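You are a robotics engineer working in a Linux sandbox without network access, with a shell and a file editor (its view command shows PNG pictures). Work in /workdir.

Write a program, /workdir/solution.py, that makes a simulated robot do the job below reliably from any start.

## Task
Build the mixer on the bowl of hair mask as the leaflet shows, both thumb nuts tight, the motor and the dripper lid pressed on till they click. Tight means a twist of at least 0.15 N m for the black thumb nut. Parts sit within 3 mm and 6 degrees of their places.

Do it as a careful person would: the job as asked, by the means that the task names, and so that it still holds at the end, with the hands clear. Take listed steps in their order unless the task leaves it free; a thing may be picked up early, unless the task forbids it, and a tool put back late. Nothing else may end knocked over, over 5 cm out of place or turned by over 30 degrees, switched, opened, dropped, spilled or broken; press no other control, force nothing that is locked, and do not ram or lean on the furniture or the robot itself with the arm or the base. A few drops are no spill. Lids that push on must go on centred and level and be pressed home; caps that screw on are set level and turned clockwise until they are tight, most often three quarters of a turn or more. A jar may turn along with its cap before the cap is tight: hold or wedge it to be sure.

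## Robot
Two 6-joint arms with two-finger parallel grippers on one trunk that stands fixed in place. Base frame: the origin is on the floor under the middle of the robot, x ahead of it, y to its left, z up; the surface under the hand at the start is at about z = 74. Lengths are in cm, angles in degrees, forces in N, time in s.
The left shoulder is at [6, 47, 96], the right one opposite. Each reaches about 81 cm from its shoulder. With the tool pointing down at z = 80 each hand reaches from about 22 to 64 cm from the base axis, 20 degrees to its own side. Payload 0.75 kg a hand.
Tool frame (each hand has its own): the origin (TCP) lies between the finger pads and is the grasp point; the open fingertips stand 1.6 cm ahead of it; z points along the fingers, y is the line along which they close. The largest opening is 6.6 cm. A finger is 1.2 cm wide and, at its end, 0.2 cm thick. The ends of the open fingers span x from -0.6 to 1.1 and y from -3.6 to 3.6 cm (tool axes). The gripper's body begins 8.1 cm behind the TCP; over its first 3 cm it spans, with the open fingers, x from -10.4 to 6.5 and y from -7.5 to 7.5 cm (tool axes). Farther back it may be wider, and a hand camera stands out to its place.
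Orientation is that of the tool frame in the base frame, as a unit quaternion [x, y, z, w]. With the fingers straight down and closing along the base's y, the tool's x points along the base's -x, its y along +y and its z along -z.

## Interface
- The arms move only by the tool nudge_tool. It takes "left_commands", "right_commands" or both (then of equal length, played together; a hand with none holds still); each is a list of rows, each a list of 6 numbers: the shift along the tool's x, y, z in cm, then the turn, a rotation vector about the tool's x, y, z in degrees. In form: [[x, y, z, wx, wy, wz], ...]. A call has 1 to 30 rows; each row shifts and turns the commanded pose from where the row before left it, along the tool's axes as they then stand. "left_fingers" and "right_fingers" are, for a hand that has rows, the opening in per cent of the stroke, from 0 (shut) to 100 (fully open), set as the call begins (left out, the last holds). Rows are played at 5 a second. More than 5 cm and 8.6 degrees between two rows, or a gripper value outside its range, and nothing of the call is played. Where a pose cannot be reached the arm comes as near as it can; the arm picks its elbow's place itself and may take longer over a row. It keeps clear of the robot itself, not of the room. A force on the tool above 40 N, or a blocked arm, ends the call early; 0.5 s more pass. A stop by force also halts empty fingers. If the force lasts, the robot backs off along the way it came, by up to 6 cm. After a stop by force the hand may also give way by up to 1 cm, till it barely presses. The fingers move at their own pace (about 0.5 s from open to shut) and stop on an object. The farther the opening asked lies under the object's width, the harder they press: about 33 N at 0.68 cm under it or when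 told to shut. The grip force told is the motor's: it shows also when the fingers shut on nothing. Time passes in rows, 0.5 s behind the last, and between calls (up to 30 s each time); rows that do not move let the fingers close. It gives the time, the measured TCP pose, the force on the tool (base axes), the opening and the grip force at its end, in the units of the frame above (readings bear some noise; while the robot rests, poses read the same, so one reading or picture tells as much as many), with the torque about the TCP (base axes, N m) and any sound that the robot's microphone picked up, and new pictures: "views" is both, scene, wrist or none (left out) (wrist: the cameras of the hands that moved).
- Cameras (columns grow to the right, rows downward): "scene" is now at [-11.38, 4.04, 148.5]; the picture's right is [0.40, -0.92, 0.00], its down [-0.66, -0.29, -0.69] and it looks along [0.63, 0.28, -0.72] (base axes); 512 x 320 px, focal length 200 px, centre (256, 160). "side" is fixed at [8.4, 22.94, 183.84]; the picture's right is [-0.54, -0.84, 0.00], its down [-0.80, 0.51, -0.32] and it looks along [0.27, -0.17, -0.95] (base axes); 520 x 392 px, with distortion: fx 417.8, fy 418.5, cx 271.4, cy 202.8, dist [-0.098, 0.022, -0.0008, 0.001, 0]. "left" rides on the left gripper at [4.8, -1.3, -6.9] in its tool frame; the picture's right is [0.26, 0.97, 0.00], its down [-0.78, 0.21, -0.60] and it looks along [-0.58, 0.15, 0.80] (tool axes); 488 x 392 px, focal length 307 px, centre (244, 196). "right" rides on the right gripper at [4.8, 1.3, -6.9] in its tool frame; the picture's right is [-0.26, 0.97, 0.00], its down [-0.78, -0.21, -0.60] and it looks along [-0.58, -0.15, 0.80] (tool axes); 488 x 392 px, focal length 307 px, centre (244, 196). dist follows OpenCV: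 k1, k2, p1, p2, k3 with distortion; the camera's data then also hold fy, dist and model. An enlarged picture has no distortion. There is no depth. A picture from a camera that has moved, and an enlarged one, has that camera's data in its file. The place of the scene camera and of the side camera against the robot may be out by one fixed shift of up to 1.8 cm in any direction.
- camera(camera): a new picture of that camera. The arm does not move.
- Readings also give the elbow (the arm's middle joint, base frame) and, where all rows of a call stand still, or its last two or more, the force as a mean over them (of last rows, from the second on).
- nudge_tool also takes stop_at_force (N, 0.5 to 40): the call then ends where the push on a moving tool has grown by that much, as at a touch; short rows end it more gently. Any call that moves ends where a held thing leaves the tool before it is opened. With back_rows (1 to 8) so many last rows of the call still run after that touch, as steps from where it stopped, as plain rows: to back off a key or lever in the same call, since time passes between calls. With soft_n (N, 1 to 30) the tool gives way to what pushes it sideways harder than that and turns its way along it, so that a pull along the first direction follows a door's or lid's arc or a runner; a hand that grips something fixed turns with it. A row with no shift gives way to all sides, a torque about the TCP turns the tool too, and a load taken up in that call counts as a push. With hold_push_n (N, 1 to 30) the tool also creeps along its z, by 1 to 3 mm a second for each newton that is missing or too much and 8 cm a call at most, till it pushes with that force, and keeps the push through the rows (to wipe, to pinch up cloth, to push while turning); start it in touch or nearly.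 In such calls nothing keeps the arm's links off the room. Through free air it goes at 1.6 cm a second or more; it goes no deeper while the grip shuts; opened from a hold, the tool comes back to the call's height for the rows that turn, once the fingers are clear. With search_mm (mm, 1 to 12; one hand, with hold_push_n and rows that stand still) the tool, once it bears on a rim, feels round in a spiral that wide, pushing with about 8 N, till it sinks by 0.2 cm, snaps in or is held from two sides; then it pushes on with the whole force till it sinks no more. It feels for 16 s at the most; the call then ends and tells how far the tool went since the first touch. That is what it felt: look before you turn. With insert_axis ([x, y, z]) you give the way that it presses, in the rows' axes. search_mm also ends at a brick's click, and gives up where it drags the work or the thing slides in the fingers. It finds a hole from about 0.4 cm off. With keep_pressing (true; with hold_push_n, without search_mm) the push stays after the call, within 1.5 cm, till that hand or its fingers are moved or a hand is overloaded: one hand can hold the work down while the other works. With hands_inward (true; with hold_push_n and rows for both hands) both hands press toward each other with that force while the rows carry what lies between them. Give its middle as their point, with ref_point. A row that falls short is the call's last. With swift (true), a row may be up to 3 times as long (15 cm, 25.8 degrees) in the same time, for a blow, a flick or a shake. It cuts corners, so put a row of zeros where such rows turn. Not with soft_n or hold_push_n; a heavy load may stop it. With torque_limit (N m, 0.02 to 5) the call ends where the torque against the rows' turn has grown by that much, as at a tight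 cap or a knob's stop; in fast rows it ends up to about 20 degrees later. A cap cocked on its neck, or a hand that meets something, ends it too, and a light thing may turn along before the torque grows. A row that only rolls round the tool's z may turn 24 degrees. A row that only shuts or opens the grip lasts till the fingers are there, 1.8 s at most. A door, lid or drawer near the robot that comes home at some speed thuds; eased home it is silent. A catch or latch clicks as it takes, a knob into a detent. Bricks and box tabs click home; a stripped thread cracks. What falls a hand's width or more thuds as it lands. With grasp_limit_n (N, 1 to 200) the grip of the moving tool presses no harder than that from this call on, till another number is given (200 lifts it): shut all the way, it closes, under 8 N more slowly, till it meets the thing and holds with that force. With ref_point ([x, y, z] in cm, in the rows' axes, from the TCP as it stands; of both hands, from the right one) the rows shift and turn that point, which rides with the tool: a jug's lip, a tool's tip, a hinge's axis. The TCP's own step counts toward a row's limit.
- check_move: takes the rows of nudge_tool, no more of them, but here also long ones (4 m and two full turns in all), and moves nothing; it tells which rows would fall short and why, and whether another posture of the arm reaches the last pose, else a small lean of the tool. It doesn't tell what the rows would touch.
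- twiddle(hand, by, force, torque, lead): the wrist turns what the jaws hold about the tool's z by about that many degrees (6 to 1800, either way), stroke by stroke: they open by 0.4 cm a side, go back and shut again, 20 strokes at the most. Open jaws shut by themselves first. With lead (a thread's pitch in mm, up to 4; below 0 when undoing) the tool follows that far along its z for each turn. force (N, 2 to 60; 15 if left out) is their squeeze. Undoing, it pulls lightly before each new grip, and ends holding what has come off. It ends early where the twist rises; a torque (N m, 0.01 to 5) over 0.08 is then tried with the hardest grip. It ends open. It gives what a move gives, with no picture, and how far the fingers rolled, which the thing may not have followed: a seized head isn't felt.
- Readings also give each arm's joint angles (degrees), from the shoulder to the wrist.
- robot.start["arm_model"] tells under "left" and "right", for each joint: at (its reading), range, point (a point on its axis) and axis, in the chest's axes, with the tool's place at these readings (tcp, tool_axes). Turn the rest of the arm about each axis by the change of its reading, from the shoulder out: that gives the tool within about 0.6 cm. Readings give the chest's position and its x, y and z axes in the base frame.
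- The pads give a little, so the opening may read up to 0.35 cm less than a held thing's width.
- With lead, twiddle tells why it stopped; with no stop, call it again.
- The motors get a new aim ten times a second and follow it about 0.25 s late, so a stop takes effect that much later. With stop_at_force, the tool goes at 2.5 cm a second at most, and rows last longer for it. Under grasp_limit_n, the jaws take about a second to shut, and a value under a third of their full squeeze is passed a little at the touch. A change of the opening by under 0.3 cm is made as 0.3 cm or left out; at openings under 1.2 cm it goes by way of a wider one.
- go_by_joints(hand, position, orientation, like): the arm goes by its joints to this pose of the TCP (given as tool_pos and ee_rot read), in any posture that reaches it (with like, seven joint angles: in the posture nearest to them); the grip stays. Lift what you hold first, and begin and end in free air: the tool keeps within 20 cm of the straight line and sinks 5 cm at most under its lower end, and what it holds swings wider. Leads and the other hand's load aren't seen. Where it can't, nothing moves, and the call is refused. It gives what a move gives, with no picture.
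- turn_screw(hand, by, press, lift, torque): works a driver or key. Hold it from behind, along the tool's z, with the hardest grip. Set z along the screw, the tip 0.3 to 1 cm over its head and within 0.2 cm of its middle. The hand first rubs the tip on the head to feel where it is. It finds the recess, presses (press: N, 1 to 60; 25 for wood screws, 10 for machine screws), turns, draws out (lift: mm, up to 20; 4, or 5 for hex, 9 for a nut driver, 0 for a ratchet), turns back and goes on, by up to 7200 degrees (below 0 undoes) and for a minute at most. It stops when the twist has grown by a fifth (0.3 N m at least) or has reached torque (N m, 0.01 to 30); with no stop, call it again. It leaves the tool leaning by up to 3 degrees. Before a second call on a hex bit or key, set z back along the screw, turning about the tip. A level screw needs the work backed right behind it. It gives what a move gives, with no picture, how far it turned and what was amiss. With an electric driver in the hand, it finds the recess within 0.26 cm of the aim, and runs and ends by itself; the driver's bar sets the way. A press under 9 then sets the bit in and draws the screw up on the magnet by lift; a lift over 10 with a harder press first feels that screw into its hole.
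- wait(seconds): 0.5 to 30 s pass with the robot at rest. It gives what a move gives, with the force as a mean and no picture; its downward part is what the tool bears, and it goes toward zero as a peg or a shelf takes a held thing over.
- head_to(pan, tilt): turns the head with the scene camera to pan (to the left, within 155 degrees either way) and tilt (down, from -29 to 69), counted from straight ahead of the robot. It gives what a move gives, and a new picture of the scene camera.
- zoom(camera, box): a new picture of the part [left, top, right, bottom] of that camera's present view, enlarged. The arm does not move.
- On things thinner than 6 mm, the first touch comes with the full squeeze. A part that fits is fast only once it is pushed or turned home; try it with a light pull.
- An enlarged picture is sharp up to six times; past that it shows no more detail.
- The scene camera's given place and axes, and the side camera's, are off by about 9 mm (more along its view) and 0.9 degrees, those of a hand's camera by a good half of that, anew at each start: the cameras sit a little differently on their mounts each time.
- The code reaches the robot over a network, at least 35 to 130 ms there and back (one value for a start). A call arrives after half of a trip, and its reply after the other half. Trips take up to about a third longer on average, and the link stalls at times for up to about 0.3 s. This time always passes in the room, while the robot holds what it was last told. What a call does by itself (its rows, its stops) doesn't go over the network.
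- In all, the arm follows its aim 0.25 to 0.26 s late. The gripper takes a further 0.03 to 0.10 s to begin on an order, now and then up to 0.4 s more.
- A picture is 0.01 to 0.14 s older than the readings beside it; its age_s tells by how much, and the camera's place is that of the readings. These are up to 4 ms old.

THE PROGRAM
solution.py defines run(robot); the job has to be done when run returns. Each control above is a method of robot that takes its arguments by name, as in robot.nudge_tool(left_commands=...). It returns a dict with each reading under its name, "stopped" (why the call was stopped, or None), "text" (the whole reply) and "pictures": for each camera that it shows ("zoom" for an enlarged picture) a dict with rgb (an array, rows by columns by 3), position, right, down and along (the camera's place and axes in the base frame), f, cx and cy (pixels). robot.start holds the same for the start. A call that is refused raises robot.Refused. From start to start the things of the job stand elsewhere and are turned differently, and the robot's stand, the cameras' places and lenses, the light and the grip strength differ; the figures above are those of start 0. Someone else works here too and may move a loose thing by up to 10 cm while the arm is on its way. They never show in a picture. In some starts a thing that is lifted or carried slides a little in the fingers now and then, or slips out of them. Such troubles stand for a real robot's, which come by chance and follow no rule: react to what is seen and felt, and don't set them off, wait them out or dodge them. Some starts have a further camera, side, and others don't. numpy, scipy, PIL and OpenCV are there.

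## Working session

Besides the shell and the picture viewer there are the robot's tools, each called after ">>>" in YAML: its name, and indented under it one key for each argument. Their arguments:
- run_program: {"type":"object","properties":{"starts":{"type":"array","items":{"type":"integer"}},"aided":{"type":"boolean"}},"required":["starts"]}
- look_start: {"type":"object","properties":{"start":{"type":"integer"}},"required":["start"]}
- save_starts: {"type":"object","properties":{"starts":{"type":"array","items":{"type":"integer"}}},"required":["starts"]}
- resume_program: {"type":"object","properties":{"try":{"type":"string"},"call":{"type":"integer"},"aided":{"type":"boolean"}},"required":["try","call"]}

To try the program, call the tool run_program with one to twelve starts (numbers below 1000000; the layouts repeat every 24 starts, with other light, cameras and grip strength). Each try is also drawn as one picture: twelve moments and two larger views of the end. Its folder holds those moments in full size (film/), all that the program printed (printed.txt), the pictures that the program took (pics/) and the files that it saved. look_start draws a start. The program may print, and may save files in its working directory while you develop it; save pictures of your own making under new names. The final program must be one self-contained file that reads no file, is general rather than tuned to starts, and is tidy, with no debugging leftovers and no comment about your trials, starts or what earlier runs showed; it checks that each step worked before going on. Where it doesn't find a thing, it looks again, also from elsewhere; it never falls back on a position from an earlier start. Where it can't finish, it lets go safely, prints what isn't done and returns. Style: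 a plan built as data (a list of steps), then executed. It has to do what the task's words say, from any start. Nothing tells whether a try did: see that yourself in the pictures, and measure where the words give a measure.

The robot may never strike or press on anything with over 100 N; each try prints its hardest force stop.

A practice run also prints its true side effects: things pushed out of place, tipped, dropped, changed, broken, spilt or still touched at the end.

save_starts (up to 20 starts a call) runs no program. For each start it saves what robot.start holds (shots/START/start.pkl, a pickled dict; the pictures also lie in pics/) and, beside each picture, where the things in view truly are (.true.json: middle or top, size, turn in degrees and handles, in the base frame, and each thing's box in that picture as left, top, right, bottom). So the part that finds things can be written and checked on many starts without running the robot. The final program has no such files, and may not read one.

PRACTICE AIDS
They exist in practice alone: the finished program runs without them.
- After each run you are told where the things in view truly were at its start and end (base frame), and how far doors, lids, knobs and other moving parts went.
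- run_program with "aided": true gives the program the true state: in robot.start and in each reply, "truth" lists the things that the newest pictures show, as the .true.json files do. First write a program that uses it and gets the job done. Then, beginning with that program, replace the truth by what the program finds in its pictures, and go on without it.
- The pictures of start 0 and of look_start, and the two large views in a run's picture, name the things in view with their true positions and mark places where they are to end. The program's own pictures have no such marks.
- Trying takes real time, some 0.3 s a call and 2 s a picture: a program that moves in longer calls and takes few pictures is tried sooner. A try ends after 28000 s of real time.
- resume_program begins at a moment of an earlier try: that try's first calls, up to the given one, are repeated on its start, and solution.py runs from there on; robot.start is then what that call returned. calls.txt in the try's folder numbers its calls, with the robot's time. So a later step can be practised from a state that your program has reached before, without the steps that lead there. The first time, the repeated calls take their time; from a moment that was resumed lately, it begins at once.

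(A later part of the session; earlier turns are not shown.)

```bash
cd /workdir && cat src/f_arm.py src/g_grips.py
```

```text
# ---------------------------------------------------------------- an arm

LOWEST = np.array([-100.0, -60.0, 20.0, -168.0, 12.0, -168.0])
HIGHEST = np.array([150.0, 69.6, 150.0, 168.0, 123.0, 168.0])
FRICTION = np.array([0.17, 0.58, 0.35, 0.15, 0.22, 0.18])   # degrees by which each joint trails its aim
STIFFNESS = np.array([43.0, 265.0, 227.0, 10.4, 37.0, 10.4])   # N m to the radian
FLANGE = shift(20) @ turn(1, 90)
UPPER_ARM = np.hypot(6, 30)
REACH = 58.0   # from the shoulder to the wrist, with the elbow not quite straight
STILL = [0.0] * 6


def linkage(mirror, joints):
    """Frames of the six joints and of the tool, for one posture or a stack of them."""
    q = np.moveaxis(joints, -1, 0)
    waist = shift(6, -47 * mirror, 96) @ turn(2, mirror * q[0])
    shoulder = waist @ turn(1, q[1])
    elbow = shoulder @ shift(6, 0, 30) @ turn(1, q[2] - 90)
    forearm = elbow @ shift(30) @ turn(0, mirror * q[3])
    wrist = forearm @ turn(1, q[4])
    roll = wrist @ turn(0, mirror * q[5])
    return waist, shoulder, elbow, forearm, wrist, roll, roll @ FLANGE


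def postures(mirror, tools):
    """Joint angles that give the tool frames. Where a frame is too far, the elbow comes out straight."""
    x, y, z = np.moveaxis(tools[..., :3, 3] - 20 * tools[..., :3, 2] - (6, -47 * mirror, 96), -1, 0)
    heading, span = np.degrees(np.arctan2(y, x)), np.sqrt(x * x + y * y + z * z)
    lift = np.degrees(np.arccos(np.clip((UPPER_ARM ** 2 + span ** 2 - 900) / (2 * UPPER_ARM * span), -1, 1)))
    fold = np.degrees(np.arccos(np.clip((UPPER_ARM ** 2 + 900 - span ** 2) / (60 * UPPER_ARM), -1, 1)))
    kink = np.degrees(np.arctan2(6, 30))
    shoulder, elbow = np.degrees(np.arctan2(np.hypot(x, y), z)) - lift - kink, 180 - fold + kink
    rest = turn(1, 90 - shoulder - elbow) @ turn(2, -heading) @ tools @ turn(1, -90)
    forearm, roll = np.arctan2(rest[..., 1, 0], -rest[..., 2, 0]), np.arctan2(rest[..., 0, 1], rest[..., 0, 2])
    wrist = np.arccos(np.clip(rest[..., 0, 0], -1, 1))
    return np.stack([mirror * heading, shoulder, elbow, *np.degrees([mirror * forearm, wrist, mirror * roll])], -1)


def strain(joints):
    """How awkward each posture is; infinite beyond the joints' ranges or with the wrist at the trunk."""
    waist, shoulder, elbow = np.radians(np.moveaxis(joints[..., :3], -1, 0))
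    wrist_x = 6 + np.cos(waist) * (6 * np.cos(shoulder) + 30 * np.sin(shoulder) + 30 * np.sin(shoulder + elbow))
    room = np.minimum(joints - LOWEST, HIGHEST - joints) / (20, 10, 25, 25, 22, 25)
    room = np.concatenate([room, (wrist_x[..., None] - 22.5) / 5], -1)
    cost = 2 * (np.maximum(1 - room, 0) ** 2).sum(-1) + (joints[..., 3] / 120) ** 2 + (joints[..., 5] / 400) ** 2
    return np.where(room.min(-1) > 0, cost, np.inf)


def camera_frame(picture):
    u, _, v = np.linalg.svd(np.array([picture["right"], picture["down"], picture["along"]], float).T)
    return make_frame(u @ v, picture["position"])


class Arm(Node):
    """An arm as the node of its true tool frame: its six unknowns are the errors of its joints' readings."""

    def __init__(self, robot, belief, side):
        self.robot, self.side, self.mirror = robot, side, 1 if side == "right" else -1
        self.belief, self.slot, self.errors = belief, belief.enrol(self), np.zeros(6)
        belief.reset(self, np.diag([1.0, 1.2, 1.2, 2.5, 2.0, 3.0]) ** 2)
        self.foot = shift(6, -47 * self.mirror, 96)
        self.parent = Node(belief, None, self.foot, doubt(0.2, 0.2))
        self.note(robot.start)
        self.aim, self.droop, self.load = self.joints.copy(), np.array([0.05, -0.35, -0.1, 0.0, 0.0, 0.1]), None
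        self.adrift, self.heard, self.mate = True, "", None
        self.lens = inverse(linkage(self.mirror, self.joints)[-1]) @ camera_frame(robot.start["pictures"][side])
        self.camera = Node(belief, self, self.lens, doubt(0.4, 0.45))

    # where it is

    def note(self, reply):
        tool = make_frame(Rotation.from_quat(reply[self.side + "_ee_rot"]).as_matrix(), reply[self.side + "_tool_pos"])
        self.joints, self.gap = postures(self.mirror, tool), float(reply[self.side + "_finger_gap"])
        self.reply = reply

    def note_picture(self, picture):
        self.joints = postures(self.mirror, camera_frame(picture) @ inverse(self.lens))

    def correct(self, change):
        self.errors = self.errors + change

    def links(self, joints):
        stand = self.parent.local @ inverse(self.foot)
        return [stand @ frame for frame in linkage(self.mirror, joints + self.errors)]

    def tool_at(self, joints):
        return self.links(joints)[-1]

    def solve(self, tools):
        return postures(self.mirror, self.foot @ inverse(self.parent.local) @ tools) - self.errors

    @property
    def frame(self):
        return self.tool_at(self.joints)

    @property
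    def body(self):
        return hand_shape(round(self.gap, 1)), self.frame

    def own_motion(self, pivot):
        links = np.array(self.links(self.joints)[:6])
        axes = links[np.arange(6), :3, [2, 1, 1, 0, 1, 0]] * np.where([1, 0, 0, 1, 0, 1], self.mirror, 1)[:, None]
        return np.vstack([np.radians(cross(axes, pivot - links[:, :3, 3])).T, axes.T])

    def limb_balls(self, joints):
        """Balls along the upper arm and the forearm."""
        _, shoulder, elbow, wrist = (frame[..., None, :3, 3] for frame in self.links(joints)[:4])
        share = np.linspace(0, 1, 7)[:, None]
        middles = np.concatenate([shoulder + share * (elbow - shoulder), elbow + share * (wrist - elbow)], -2)
        return np.concatenate([middles, np.full(middles.shape[:-1] + (1,), 4.5)], -1)

    def raised(self, joints, height):
        """The posture with the tool so much higher, drawn in as far as the reach asks."""
        tool = shift(z=height) @ self.tool_at(joints)
        wrist = carry(tool, (0, 0, -20)) - self.foot[:3, 3]
        spare = np.sqrt(max(REACH ** 2 - wrist[2] ** 2, 1)) / length(wrist[:2])
        return self.solve(shift(*wrist[:2] * min(spare - 1, 0)) @ tool) if height else joints

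    # how it moves

    def call(self, control, **arguments):
        reply = getattr(self.robot, control)(**arguments)
        self.heard += "".join(line for line in reply["text"].splitlines() if line.startswith("heard"))
        self.note(reply)
        self.mate.note(reply)
        return reply

    def rows(self, aims, pace):
        """Rows that lead the commanded pose through the aims, joint by joint in step."""
        corners = np.vstack([self.aim, aims])
        fine = np.vstack([np.linspace(a, b, 20, endpoint=False) for a, b in zip(corners, corners[1:])] + [corners[-1]])
        tools = linkage(self.mirror, fine)[-1]
        steps = inverse(tools[:-1]) @ tools[1:]
        effort = np.maximum.reduce([np.linalg.norm(steps[:, :3, 3], axis=1) / 3.5, np.linalg.norm(vector_of(steps[:, :3, :3]), axis=1) / 6.5,
                                    np.abs(np.diff(fine, axis=0)).max(1) / 12]) / pace
        done = np.r_[0, np.cumsum(effort + 1e-9)]
        share = np.linspace(0, 1, int(np.ceil(1.25 * done[-1])) + 1)[1:]
        marks = (share - 0.25 * np.sin(2 * np.pi * share) / (2 * np.pi)) * done[-1]
        stops = np.array([np.interp(marks, done, column) for column in fine.T]).T
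        tools = linkage(self.mirror, np.vstack([self.aim, stops]))[-1]
        steps = inverse(tools[:-1]) @ tools[1:]
        return np.c_[steps[:, :3, 3], vector_of(steps[:, :3, :3])].tolist()

    def play(self, rows, gap=None, **options):
        """Sends rows. Returns why they were cut short, if they were."""
        if gap is not None:
            options[self.side + "_fingers"] = float(np.clip(100 * gap / STROKE, 0, 100))
        for first in range(0, len(rows), 30):
            self.call("nudge_tool", **{self.side + "_commands": rows[first:first + 30]}, **options)
            if self.reply["stopped"]:
                return self.reply["stopped"]
        return None

    def send(self, aims, pace=1.0, rest=0, **options):
        stopped = self.play(self.rows(aims, pace) + [STILL] * rest, **options)
        self.aim = self.joints if stopped else np.array(aims[-1])
        self.adrift = self.adrift or bool(stopped)
        return stopped

    def follow(self, path, pace=1.0, rest=1, free=True, **options):
        """Goes through postures, with each joint's aim set ahead by its friction. In free air it learns the droop."""
        start = at = self.joints
        aims, way = [self.aim], np.zeros(6)
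        for joints in path:
            moving = np.abs(joints - at) > 0.04
            way = np.where(moving, np.sign(joints - at), way)
            if len(aims) == 1:
                aims.append(np.where(moving, at + self.droop + 0.8 * way * FRICTION, self.aim))
            aims.append(np.where(moving, joints + self.droop + way * FRICTION, aims[-1]))
            at = np.where(moving, joints, at)
        stopped = self.send(aims[1:], pace, rest, **options)
        if not stopped and np.abs(at - self.joints).max() > 8:
            self.adrift, stopped = True, "fell short"
        if free and not stopped:
            miss = np.clip(at - self.joints, -0.6, 0.6)
            self.droop += np.where(np.abs(self.joints - start) > 0.1, 0.5, 0.25) * np.abs(way) * miss
        return stopped

    def line(self, goal, step=1.0):
        """Postures along the straight way from where the tool is to a goal frame."""
        start = self.frame
        way = difference(goal, start)
        count = int(max(length(way[:3]) / step, length(way[3:]) / 5)) + 1
        return self.solve(np.array([nudged(start, way * k / count) for k in range(1, count + 1)]))

    def glide(self, goal, pace=0.5, **options):
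        return self.follow(self.line(goal), pace, **options)

    def settle(self, goal, point=(0, 0, 0), within=0.05, tries=3):
        """Corrects the pose until a point of the tool is over its place."""
        droop = self.droop.copy()
        for attempt in range(tries):
            miss = difference(goal, self.frame, point)
            if length(miss[:2]) < within and abs(miss[2]) < 3 * within and length(miss[3:]) < 16 * within:
                break
            self.glide(goal)
            if length(difference(goal, self.frame, point)[:3]) > (1.2 if attempt else 2.0):
                self.droop = droop
                self.relax()
                raise Mishap(f"the {self.side} hand is held up")

    def press(self, goal, way, force, point=(0, 0, 0), **options):
        """Aims at a goal, and so far beyond it that a blocked tool pushes along way with the force (N)."""
        joints = self.solve(goal)
        direction = np.sign(self.solve(shift(*way) @ goal) - joints)
        torque = np.degrees(self.own_motion(carry(self.frame, point))[:3].T) @ way * force / 100
        ahead = np.where(np.abs(self.solve(shift(*way) @ goal) - joints) > 0.1, direction * FRICTION, 0)
        return self.send([joints + self.droop + ahead + np.degrees(torque / STIFFNESS)], 0.25, 1, **options)

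    def roll(self, degrees, step=24.0, rest=0, **options):
        """Turns the hand about its own axis, clockwise for positive degrees."""
        count = int(np.ceil(abs(degrees) / step))
        stopped = self.play([STILL] * ("gap" in options) + [[0, 0, 0, 0, 0, degrees / count]] * count + [STILL] * rest, **options)
        self.aim = self.joints if stopped else self.aim + np.r_[0, 0, 0, 0, 0, self.mirror * degrees]
        self.adrift = self.adrift or bool(stopped)
        return stopped

    @property
    def rolled(self):
        return self.mirror * self.joints[5]

    def relax(self):
        return self.send([self.joints + self.droop], 0.5)

    def anchor(self):
        """After a stop the commanded pose is not known exactly: sets it anew. For free air only."""
        if self.adrift:
            tool = linkage(self.mirror, self.joints)[-1]
            self.aim, self.adrift = self.joints, False
            with suppress(self.robot.Refused):
                self.call("go_by_joints", hand=self.side, position=tool[:3, 3].tolist(), like=np.insert(self.joints, 2, 0).tolist(),
                          orientation=Rotation.from_matrix(tool[:3, :3]).as_quat().tolist())

    @property
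    def push(self):
        """The upward force on the tool."""
        return self.reply[self.side + "_force"][2]

    @property
    def twist(self):
        """The torque against a clockwise turn of a hand that points down."""
        return self.reply[self.side + "_ft_torque"][2]

    def fingers(self, gap, **options):
        return self.play([STILL] * 3, gap, **options)


# ---------------------------------------------------------------- ways to hold a part

SPINS = turn(2, np.arange(0, 360, 15))
LEEWAY = 0.5   # between each open finger and the part
AJAR = 0.7     # how far the fingers open where two hands meet


def spread_balls(frames, balls):
    """The balls as each of the frames carries them."""
    middles = balls[:, :3] @ np.swapaxes(frames[..., :3, :3], -1, -2) + frames[..., None, :3, 3]
    return np.concatenate([middles, np.broadcast_to(balls[:, 3:], middles.shape[:-1] + (1,))], -1)


def lowest(balls):
    return (balls[..., 2] - balls[..., 3]).min(-1)


@cache
def filling_of(kind):
    """Balls that fill a part, for keeping it clear of things while it is carried."""
    shape, size = kind.shape, max(kind.shape.radius / 6, 0.5)
    grid = np.array(list(product(*[fill(c - h, c + h, 0.7 * size) for c, h in zip(shape.centre, shape.half)])))
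    inside = grid[shape.distance(grid) < 0.5 * size]
    return np.c_[inside, np.full(len(inside), 0.7 * size)]


@cache
def skin_of(kind):
    """Points all over the surface of a part."""
    shape = kind.shape
    points = shape.centre + (shape.half + 0.03) * np.random.default_rng(0).uniform(-1, 1, (150000, 3))
    return points[np.abs(shape.distance(points)) < 0.03][:2500]


def room_for(balls, bodies, limit=1.0):
    """For each set of balls, its least distance from the bodies, up to a limit."""
    flat = balls.reshape(-1, 4)
    gap = np.full(len(flat), limit)
    if len(flat):
        low, high = flat[:, :3].min(0) - 6, flat[:, :3].max(0) + 6
        for shape, frame in bodies:
            centre = carry(frame, shape.centre)
            if (centre + shape.radius > low).all() and (centre - shape.radius < high).all():
                local = carry(inverse(frame), flat[:, :3])
                near = (np.abs(local - shape.centre) - shape.half).max(1) < flat[:, 3] + limit
                if near.any():
                    gap[near] = np.minimum(gap[near], shape.distance(local[near]) - flat[near, 3])
    return gap.reshape(balls.shape[:-1]).min(-1)


def opening(width):
    return round(min(width + 2 * LEEWAY, STROKE), 1)


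def between_pads(points, margin=0.0):
    """Which points, in the tool's frame, lie between the pads and so far within their edges."""
    x, back = points[..., 0], TIP - points[..., 2]
    return (back > 0.05 + margin) & (back < 1.8 - margin) & (x > margin - 0.12 - 0.36 * back) & (x < 0.8 - margin + 0.2 * back)


def bite(holds, handle, low, high):
    """How long a piece of a band lies between the pads."""
    axis = np.array([(*handle, height, 0) for height in np.linspace(low, high, 60)])
    return (high - low) * between_pads(spread_balls(holds, axis)).mean(-1)


@dataclass
class Grips:
    """All ways to hold a kind of part: holds[k, s] is the part's frame in the tool's, for grip k at spin s."""

    holds: np.ndarray
    width: np.ndarray
    cost: np.ndarray


def holds_on(kind, band, pitch, spin):
    """A few good holds on one band of a part at one pitch, each with the length that it grasps."""
    radius, low, high = band
    long = high - low > 2.5
    heights = np.linspace(low + 0.8, high - 0.8, 3) if long else np.linspace(low + 0.2, high - 0.2, 5)
    across = 0.0 if kind is NUT and pitch == 0 else 0.3
    holds = np.array([shift(across, 0, depth) @ turn(1, 180 + pitch) @ spin @ shift(-kind.handle[0], -kind.handle[1], -height)
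                      for height in heights for depth in ((0.7,) if long or kind.keyed else (0.7, 0.9, 1.1, 1.3))])
    grasped, body = bite(holds, kind.handle, low, high), [(kind.shape, shift())]
    shut = spread_balls(inverse(holds), hand_balls(round(2 * radius + 0.4, 1)))
    wide = spread_balls(inverse(holds)[:, None] @ [shift(), shift(z=-1.5)], hand_balls(opening(2 * radius)))
    good = (grasped > 0.42) & (room_for(shut, body) > 0.15) & (room_for(wide, body).min(1) > 0.15)
    holds, grasped = holds[good], grasped[good]
    if long or not good.any():
        return zip(holds, grasped)
    tips = (inverse(holds) @ (0.35, 0, TIP, 1))[:, 2]
    shallow = tips * np.cos(np.radians(pitch))
    best = [(grasped + 0.01 * shallow).argmax(), (np.minimum(grasped, 0.6) + 0.1 * shallow).argmax(), tips.argmax(), tips.argmin()]
    best = list(set(best[:1 if kind.keyed else 4 if 45 < abs(pitch) < 135 else 2] + [shallow.argmax()] * (not kind.keyed)))
    return zip(holds[best], grasped[best])


@cache
def grips_of(kind):
    found = []
    pitches, spins = (range(-60, 61, 15), SPINS) if kind.keyed else (range(-165, 181, 15), SPINS[:1])
    for band, pitch, spin in product(kind.bands, pitches, spins):
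        for hold, grasped in holds_on(kind, band, pitch, spin):
            lever = carry(hold, kind.shape.centre) - PAD
            cost = 1.0 / grasped + kind.heft * length(lever) + 0.15 * abs(lever[0]) * kind.keyed + kind.bands.index(band)
            found.append(([hold] if kind.keyed else hold @ SPINS, 2 * band[0], cost))
    return Grips(*map(np.array, zip(*found)))


def room_to_pass(grips, hold, width, stride):
    """For each grip and every so many of its spins, how well a second hand clears the one that has the part."""
    tools = hold @ inverse(grips.holds[:, ::stride])
    room = np.where(tools[..., 2, 2] < 0.05, 0.8, 0)
    for other, (mine, theirs) in product(np.unique(grips.width), ((0, 0), (0, AJAR), (AJAR, 0))):
        free = (room > 0.1) & (grips.width == other)[:, None]
        balls = spread_balls(tools[free], hand_balls(round(other + theirs, 1)))
        room[free] = np.minimum(room[free], room_for(balls, [(hand_shape(round(width + mine, 1)), shift())], 0.8))
    return room


def pinch_cost(room, least=0.1):
    return np.where(room > least, 0.3 / np.maximum(room, least), np.inf)


@cache
def passes_of(kind):
    """The cost of passing a part from each grip to each other grip."""
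    grips = grips_of(kind)
    if kind.keyed:
        return np.full((len(grips.width),) * 2, np.inf)
    return np.array([pinch_cost(room_to_pass(grips, holds[0], width, 6).max(1), 0.2) for holds, width in zip(grips.holds, grips.width)])
```

```bash
cd /workdir && cat src/h_spot.py src/h_table.py
```

```text
# ---------------------------------------------------------------- making out parts in a picture


@dataclass
class Sighting:
    kind: Kind
    frame: np.ndarray
    score: float


@cache
def resting_frames(kind):
    """For each tilt at which a part may lie, its frames at all turns, with its middle over the origin."""
    shape, found = kind.shape, []
    for tilt in kind.rests:
        upright = tilt % 180 == 0
        whole = kind.period if upright else 360
        count = max(int(whole / np.clip(40 / max(shape.half[:2 if upright else 3]), 5, 30)), 1)
        frame = turn(1, tilt) @ turn(2, 0 if upright else kind.period / 2)
        frame = shift(*-carry(frame, shape.centre)[:2], -carry(frame, shape.hull)[:, 2].min()) @ frame
        found.append(turn(2, (np.arange(count) / count - 0.5) * whole) @ frame)
    return found


def rating(edges, tints):
    return (edges + 0.15) * np.sqrt(np.clip(tints, 0, 0.6))


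def hunches(view, kind, rests, place, radius):
    """Rough matches of a part that lies in one of some ways within a radius of a place on the bench."""
    shape, scale = kind.shape, view.scale(place)
    stride = 2 if shape.radius * scale < 70 else 4 if shape.radius * scale < 180 else 8
    span, frames = int(radius * scale / stride) + 1, shift(*place) @ rests
    if not view.holds(view.project(place), -stride * span / 2) or view.tint_votes(shape, frames[0], span, stride).max() < 0.16:
        return
    blend = np.mean if kind is BEATER else np.min
    votes = np.array([rating(blend(view.edge_votes(shape, frame, span, stride), 0), view.tint_votes(shape, frame, span, stride))
                      for frame in frames])
    for _ in range(4):
        k, row, column = cheapest(-votes)
        centre = carry(frames[k], shape.centre)
        moved = view.on_level(view.project(centre) + stride * (np.array([column, row]) - span), centre[2])
        yield Sighting(kind, shift(*moved - centre) @ frames[k], float(votes.max()))
        if kind in BOARDS:
            votes[np.abs(wrap(np.arange(len(votes)) - k, len(votes))) < 3] = 0
        else:
            apart = int(0.6 * shape.half[0] * scale / stride) + 2
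            votes[:, max(row - apart, 0):row + apart, max(column - apart, 0):column + apart] = 0


def sharpened(view, kind, frame):
    """Fits a rough match closely, and rates it by its edges and its colours. Most parts stand upright."""
    shape = kind.shape
    size = shape.radius * view.scale(carry(frame, shape.centre))
    firm = firmness((1.0, 1.0, 1.0), (0.5, 0.5, 10) if kind in STEADY else 12)
    fit = fit_edges([view], shape, frame, firm, (26, 18, 12, 8, 4, 2) if size > 100 else (8, 6, 4, 2) if size > 40 else (4, 3, 2))
    edges = (fit.worst + fit.score * fit.seen / (fit.seen + 10)) / 2 + 0.06 * (tilt_of(fit.frame) < 35)
    tints = view.tint_votes(shape, fit.frame, 0, 2)[0, 0]
    return Sighting(kind, fit.frame, float(rating(edges, tints)))


def is_free(kind, frame, bodies):
    """Whether a part can be at a frame without lying within another part."""
    parts = [body for body in bodies if PLANK not in body[0].solids or kind in BOARDS]
    for shape, other in parts:
        if shape is kind.shape and length(carry(frame - other, shape.centre)[:2]) < 1.6 and frame[:3, 2] @ other[:3, 2] > 0.85:
            return False
    return np.mean(room_for(spread_balls(frame, filling_of(kind) * (1, 1, 1, 0))[:, None], parts) < 0.3) < 0.35


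def clutter_in(view):
    """Folded clothes beside the work: large patches that are much less red than the table, as low blocks."""
    red, green, _ = np.moveaxis(np.log(view.rgb.astype(np.float32) + 6), 2, 0)
    columns, rows = np.clip(view.project(list(product(range(70, 86, 2), range(-50, -10, 2), (TABLE_Z,)))), 0, view.size - 1).astype(int).T
    count, patches = cv2.connectedComponents(np.uint8(red - green < np.median((red - green)[rows, columns]) - 0.28))
    blocks = []
    for patch in range(1, count):
        pixels = np.argwhere(patches == patch)[:, ::-1]
        if len(pixels) > 150:
            outline = np.array([view.on_level(pixel, TABLE_Z + 2)[:2] for pixel in cv2.convexHull(pixels)[:, 0]])
            if np.ptp(outline, axis=0).min() > 16 and outline[:, 1].min() > 45:
                blocks.append((Shape(prism(outline, TABLE_Z, TABLE_Z + 3.5, None)), shift()))
    return blocks


def sightings(view, kind, places, radius, guesses=(), count=10):
    """Frames at which the picture may show a part, near the places or at the guesses, the likeliest first."""
    screens, view.screens, frames = view.screens, [], list(guesses)
    level = TABLE_Z if kind in STEADY else BOARD_Z
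    for rests in resting_frames(kind):
        chosen = []
        rough = [hunch for place in places for hunch in hunches(view, kind, rests, np.r_[place[:2], level], radius)]
        for hunch in sorted(rough, key=lambda hunch: -hunch.score):
            apart = [difference(hunch.frame, other, kind.shape.centre) * (1, 1, 1, 0, 0, 0.02 * kind.shape.radius * kind.keyed)
                     for other in chosen[:count]]
            if len(chosen) < count and all(length(way) > 0.3 * kind.shape.radius for way in apart) and is_free(kind, hunch.frame, screens):
                chosen.append(hunch.frame)
        frames += chosen
    view.screens = screens
    found = [sharpened(view, kind, frame) for frame in frames]
    return sorted((seen for seen in found if is_free(kind, seen.frame, screens)), key=lambda seen: -seen.score)


# ---------------------------------------------------------------- the bench: what stands where, and looking at it

PICTURE = np.array([488.0, 392.0])
WRIST_FOCUS = 306.6
PARKED = {"left": (-20, -15, 100, 0, 85), "right": (-5, -15, 100, 0, 85)}
SAFE_Z = 87.0   # above all loose parts, wherever they may have got to
STIRS = ((0.05, 1.0), (0.3, 4.0), (1.0, 12.0), (2.2, 28.0))
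TABLE = (Shape(box((20, 130), (-120, 130), (60, TABLE_Z))), shift())


class Bench:
    def __init__(self, robot):
        self.robot, self.belief = robot, Belief()
        self.left, self.right = self.arms = [Arm(robot, self.belief, side) for side in ("left", "right")]
        self.left.mate, self.right.mate = self.right, self.left
        picture = robot.head_to(pan=12, tilt=50)["pictures"]["scene"]
        self.head = Node(self.belief, None, camera_frame(picture), doubt((1.3, 1.3, 1.5), 0.9))
        self.things = [Thing(self.belief, kind) for kind in STOCK]
        self.boards, self.bowl = self.all(*BOARDS), self.all(BOWL)[0]
        self.fitted, self.done, self.clutter = {"bowl": self.bowl}, set(), []

    def all(self, *kinds):
        return [thing for thing in self.things if thing.kind in kinds]

    def bodies(self, *without):
        """Everything that a hand must keep clear of, but for what the hands carry."""
        return [t.body for t in self.things if t not in without and t.parent not in self.arms] + [TABLE] + self.clutter

    def screens(self, thing):
        return [arm.body for arm in self.arms] + [t.screen for t in self.things if t is not thing and not t.missing]

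    def over_board(self, points):
        """How far within a board's edge each point lies; negative beside the boards."""
        inside = [PLANK.hull.max(0)[:2] - np.abs(carry(inverse(board.frame), points)[:, :2]) for board in self.boards]
        return np.max(np.min(inside, -1), 0)

    # looking

    def overview(self):
        """One large picture of the bench, pieced together from enlarged ones of the scene camera."""
        wide = View(self.robot.camera(camera="scene")["pictures"]["scene"], self.head.frame)
        self.clutter = clutter_in(wide)
        corners = np.clip(wide.project(list(product((23, 78), (-44, 74), (TABLE_Z, 84)))), 0, wide.size)
        tile = np.array([16, 10]) * round(wide.f / 36)
        counts = np.minimum(np.ceil(np.ptp(corners, axis=0) / tile).astype(int), wide.size // tile)
        first = np.clip((corners.min(0) + corners.max(0) - counts * tile) / 2, 0, wide.size - counts * tile).astype(int)

        def enlarged(corner):
            picture = self.robot.zoom(camera="scene", box=np.r_[corner, corner + tile].tolist())["pictures"]["zoom"]
            rgb, (x, y) = np.asarray(picture["rgb"]), corner
            wanted, given = (cv2.GaussianBlur(part.astype(np.float32) + 4, (0, 0), 5) for part in (
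                wide.rgb[y:y + tile[1], x:x + tile[0]], cv2.resize(rgb, tile.tolist(), interpolation=cv2.INTER_AREA)))
            return dict(picture, rgb=np.clip(rgb * cv2.resize(wanted / given, rgb.shape[1::-1]), 0, 255).astype(np.uint8))

        tiles = [[enlarged(first + tile * (i, j)) for i in range(counts[0])] for j in range(counts[1])]
        return View(dict(tiles[0][0], rgb=np.vstack([np.hstack([t["rgb"] for t in row]) for row in tiles])), self.head.frame)

    def snap(self, arm, things=(), most=5.0):
        """A picture from the hand's camera, enlarged so far that the things still fit in."""
        middle, half = PICTURE / 2, PICTURE / 2
        if things:
            pixels = []
            for thing in things:
                local = carry(inverse(arm.camera.frame) @ thing.frame, thing.kind.shape.hull)
                most = min(most, max(thing.kind.finest * local[:, 2].mean() / WRIST_FOCUS, 1))
                unsure = self.unsureness(arm.camera, thing, thing.centre)[1]
                margin = 6 + 2.5 * np.sqrt(np.trace(unsure[:3, :3]) / 2) * WRIST_FOCUS / max(local[:, 2].min(), 4)
                flat = local[:, :2] / np.maximum(local[:, 2:], 1) * WRIST_FOCUS + PICTURE / 2
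                pixels += [flat.min(0) - margin, flat.max(0) + margin]
            low, high = np.clip([np.min(pixels, 0), np.max(pixels, 0)], 0, PICTURE)
            half = PICTURE / 2 * np.clip(((high - low) / PICTURE).max(), 1 / most, 1)
            middle = np.clip((low + high) / 2, half, PICTURE - half)
        picture = self.robot.zoom(camera=arm.side, box=np.r_[middle - half, middle + half].tolist())["pictures"]["zoom"]
        arm.note_picture(picture)
        return View(picture, arm.camera.frame)

    def unsureness(self, camera, node, pivot, across=np.inf):
        """How a node moves against a camera with the belief's figures, and the covariance of that.

        The fewer pixels the node spans, the less its size in the picture tells about its distance."""
        slopes = node.motion(pivot) - camera.motion(pivot)
        ray = pivot - camera.frame[:3, 3]
        jitter = doubt((0.015, 0.015, (0.004 + 1.2 / across) * length(ray)), 0.15, rotation_of(turn_between(UP, ray)))
        return slopes, slopes @ self.belief.cov @ slopes.T + jitter

    def match(self, view, kind, frame, unsure):
        """The best fit of a part's edges within its uncertainty."""
        shape, firm = kind.shape, np.linalg.inv(unsure)
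        axis, scale = frame[:3, 2], view.scale(carry(frame, shape.centre))
        sideways = np.sqrt(np.linalg.eigvalsh(view.frame[:3, :2].T @ unsure[:3, :3] @ view.frame[:3, :2])[-1])
        spin = np.sqrt(axis @ unsure[3:, 3:] @ axis)
        lean = np.sqrt(max(np.trace(unsure[3:, 3:]) - spin ** 2, 0) / 2)
        pace = min(kind.period / 3, 40 / shape.half[0]) if kind.period else 360
        count = int(min(2.5 * spin, kind.period / 2) / pace + 0.4)
        starts = [frame @ turn(2, k * pace) for k in range(-count, count + 1)]
        if lean > 8:
            leans = np.vstack([np.zeros((1, 2))] + [ring(15 * k, 6 * k) for k in range(1, int(lean / 7.5) + 1)])
            starts = [nudged(start, np.r_[0, 0, 0, frame[:3, :2] @ way], carry(frame, shape.centre)) for start in starts for way in leans]
        ray = carry(frame, shape.centre) - view.eye
        deep, swell = np.sqrt(unit(ray) @ unsure[:3, :3] @ unit(ray)), 6 * length(ray) / (shape.radius * scale)
        count = int(min(2.5 * deep / swell, 3))
        starts = [shift(*unit(ray) * k * max(swell, 0.8 * deep)) @ start for start in starts for k in range(-count, count + 1)]
        if 2.5 * sideways * scale > 8 or len(starts) > 5:
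            stride = 2 if sideways * scale < 30 else 4
            starts = [found for _, found in sorted((view.slide(shape, start, 3 * sideways * scale, stride) for start in starts),
                                                   key=lambda slid: -slid[0])[:3]] + [frame]
        loose = scale * (min(sideways, 0.1) + np.radians(min(lean, 6)) * shape.radius + 0.01 * np.sqrt(np.trace(unsure[:3, :3])) * shape.radius)
        reaches = (20, 14, 8, 5, 3, 2) if loose > 10 else (12, 8, 4, 2) if loose > 4 else (7, 4, 2)
        fits = [fit_edges([view], shape, start, firm, reaches, frame) for start in starts]
        away = [difference(fit.frame, frame, shape.centre) for fit in fits]
        return max(zip(fits, away), key=lambda pair: pair[0].score - 0.004 * pair[1] @ firm @ pair[1])[0]

    def measure(self, camera, view, thing, least=0.33):
        """Finds a thing in a picture and takes that into the belief.

        Gives the score of the match, 0 if the thing isn't there, and None where too little of it can be seen."""
        view.frame, view.screens = camera.frame, self.screens(thing)
        scale = view.scale(thing.centre)
        slopes, unsure = self.unsureness(camera, thing, thing.centre, 2 * thing.kind.shape.radius * scale)
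        if thing.missing or view.outline(*thing.body)[3].sum() < 12 + min(0.6 * scale * np.sqrt(np.trace(unsure[:3, :3])), 30):
            return None
        fit = self.match(view, thing.kind, thing.frame, unsure)
        step = difference(fit.frame, thing.frame, thing.kind.shape.centre)
        surprise = step @ np.linalg.solve(unsure, step)
        if fit.score - 0.003 * max(surprise - 12, 0) < least or surprise > 60:
            return 0 if fit.seen > 60 else None
        self.belief.absorb(slopes, unsure, step, fit.spread)
        return fit.score - 0.002 * surprise

    def measure_fingers(self, arm, view):
        """The fingers in a picture tell how the camera sits on the hand."""
        shape, view.frame, view.screens = fingertips(round(arm.gap, 2)), arm.camera.frame, []
        slopes, unsure = self.unsureness(arm.camera, arm, carry(arm.frame, shape.centre))
        fit = self.match(view, Kind("fingers", shape), arm.frame, unsure)
        if fit.score > 0.52:
            self.belief.absorb(slopes, unsure, difference(fit.frame, arm.frame, shape.centre), fit.spread)

    def find(self, camera, view, thing):
        """Measures a thing that may have moved, a little or else a good deal. The farther, the better it has to match."""
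        thing.stir(*STIRS[0])
        outcomes = [(0, self.belief.state())]
        for level, stir in enumerate(STIRS):
            with self.belief.trial():
                if level:
                    thing.stir(*stir)
                score = self.measure(camera, view, thing, 0.21 + 0.055 * level)
                if score and thing.out_of_pads:
                    score = 0
                if score is None and len(outcomes) == 1:
                    return None
                if score:
                    outcomes.append((score - 0.055 * level, self.belief.state()))
            if score and score > 0.42:
                break
        score, state = max(outcomes, key=lambda outcome: outcome[0])
        self.belief.go_back(state)
        return score

    def look(self, arm, thing, kin=(), most=5.0):
        """Takes a picture of a thing and gives what find gives. Its kin are measured too, and may vouch for it."""
        view = self.snap(arm, [thing], most)
        found = self.find(arm.camera, view, thing)
        vouched = [self.measure(arm.camera, view, other) for other in kin]
        return found or (None if any(vouched) else found)

    # moving about

    def swept(self, arm, postures, gap):
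        """For each posture, balls that fill the arm, its hand and its load."""
        balls = hand_balls(round(max(arm.gap, gap or 0), 1))
        if arm.load:
            balls = np.vstack([balls, spread_balls(arm.load.local, filling_of(arm.load.kind))])
        return np.concatenate([spread_balls(arm.tool_at(postures), balls), arm.limb_balls(postures)], -2)

    def clearance(self, arm, postures, gap=None, limit=3.0, without=()):
        """For each posture, how far the arm, its hand and its load stay from everything."""
        balls = self.swept(arm, postures, gap)
        others = [arm.mate.body] + ([arm.mate.load.body] if arm.mate.load else [])
        limbs = arm.mate.limb_balls(arm.mate.joints)
        large = balls[..., balls.reshape(-1, balls.shape[-2], 4)[0, :, 3] > 2, None, :]
        apart = (np.linalg.norm(large[..., :3] - limbs[:, :3], axis=-1) - large[..., 3] - limbs[:, 3]).min((-1, -2))
        return np.minimum(room_for(balls, self.bodies(*without) + others, limit), apart)

    def route(self, arm, goal, gap=None):
        """Postures to pass on the way to a goal posture, and by how much that way falls short of a safe distance."""
        options = []
        for first, last in sorted(product((0, 6, 12, 20, 28), repeat=2), key=sum):
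            corners = np.array([arm.joints, arm.raised(arm.joints, first), arm.raised(goal, last), goal])
            if np.isfinite(strain(corners[1:3][[first > 0, last > 0]])).all():
                counts = [int(np.abs(b - a) @ (0.5, 0.5, 0.4, 0.15, 0.2, 0.08)) + 1 for a, b in zip(corners, corners[1:])]
                way = np.vstack([np.linspace(a, b, n, endpoint=False) for a, b, n in zip(corners, corners[1:], counts)] + [goal])
                room, tips = self.clearance(arm, way, gap), arm.tool_at(way)[:, :3, 3]
                ends = [room[k] + 0.25 * np.linalg.norm(tips - tips[k], axis=1) - 0.2 for k in (0, -1)]
                low = lowest(self.swept(arm, way, gap))
                floors = [low[k] + np.linalg.norm((tips - tips[k])[:, :2], axis=1) - 4 for k in (0, -1)]
                dip = min(0.1 * (np.minimum(np.minimum(*floors), SAFE_Z - 1) - low).max(), 0.5)
                options.append((max((np.minimum(np.minimum(*ends), 2.5) - room).max(), dip), corners[1:]))
                if options[-1][0] <= 0:
                    break
        short, corners = min(options, key=lambda option: option[0])
        return corners, short

    def travel(self, arm, goal, gap=None, pace=1.2):
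        """Takes the arm to a posture by a free way."""
        arm.anchor()
        corners, short = self.route(arm, goal, gap)
        if short > 1.5:
            raise Mishap(f"no free way for the {arm.side} arm")
        if arm.follow(corners, pace, 2, gap=gap):
            raise Mishap(f"the {arm.side} arm was stopped on its way")

    def park(self, arm):
        goal = np.r_[PARKED[arm.side], np.clip(arm.joints[5], -90, 90)]
        if np.abs(arm.joints - goal)[:3].max() > 5:
            self.travel(arm, goal)

    def vantages(self, arm, point, distance, elevation=90):
        """Postures from which the hand's camera sees a point from about an elevation, the easiest first."""
        tools = np.array([turn(2, heading) @ turn(1, 180 + tilt) @ turn(2, roll - heading) for tilt in (0, 15, 30, 45, 60)
                          for heading in range(0, 360, 45 if tilt else 360) for roll in range(0, 360, 30)])
        sight = carry(arm.lens, distance * unit(np.array([0, -0.25, 1])))
        tools[:, :3, 3] = point - tools[:, :3, :3] @ sight
        back = unit((tools @ arm.lens)[:, :3, 3] - point)
        low = np.maximum(SAFE_Z - lowest(spread_balls(tools, hand_balls(STROKE))), 0)
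        tools[:, :3, 3] += back * (low / np.maximum(back[:, 2], 0.3))[:, None]
        postures = arm.solve(tools)
        cost = strain(postures) + low / 20 + np.abs(postures - arm.joints)[:, 3:].max(1) / 400
        cost += (360 / elevation * (np.sin(np.radians(elevation)) - back[:, 2])) ** 2 / 4
        order = np.argsort(cost)[:min(np.isfinite(cost).sum(), 120)]
        return postures[order][self.clearance(arm, postures[order], STROKE, 4.0) > 3.5]

    def tour(self, arm, point, distance, count, elevation=90):
        """Takes the hand's camera to see a point, each time from another side."""
        options = self.vantages(arm, point, distance, elevation)
        sights = unit((arm.tool_at(options) @ arm.lens)[:, :3, 3] - point)
        cost = np.linspace(0, 90 / elevation, len(options))
        for _ in range(min(count, len(options))):
            best = cost.argmin()
            self.travel(arm, options[best], STROKE)
            yield
            cost += 3 * np.maximum(1 - np.linalg.norm(sights - sights[best], axis=1) / 0.6, 0)
            cost += np.abs(options - options[best]).max(1) / 150

    def inspect(self, arm, thing, views=1):
        """Measures a thing and its neighbours from above, and from other sides if need be."""
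        near = [t for t in self.things if t is not thing and t.root is thing.root]
        seen = 0
        for _ in self.tour(arm, thing.centre, 15 + thing.kind.shape.radius, views + 2):
            seen += bool(self.look(arm, thing, near, 4.0 if seen else 2.0))
            if seen == views:
                break
        if not seen:
            raise Lost(thing)
```

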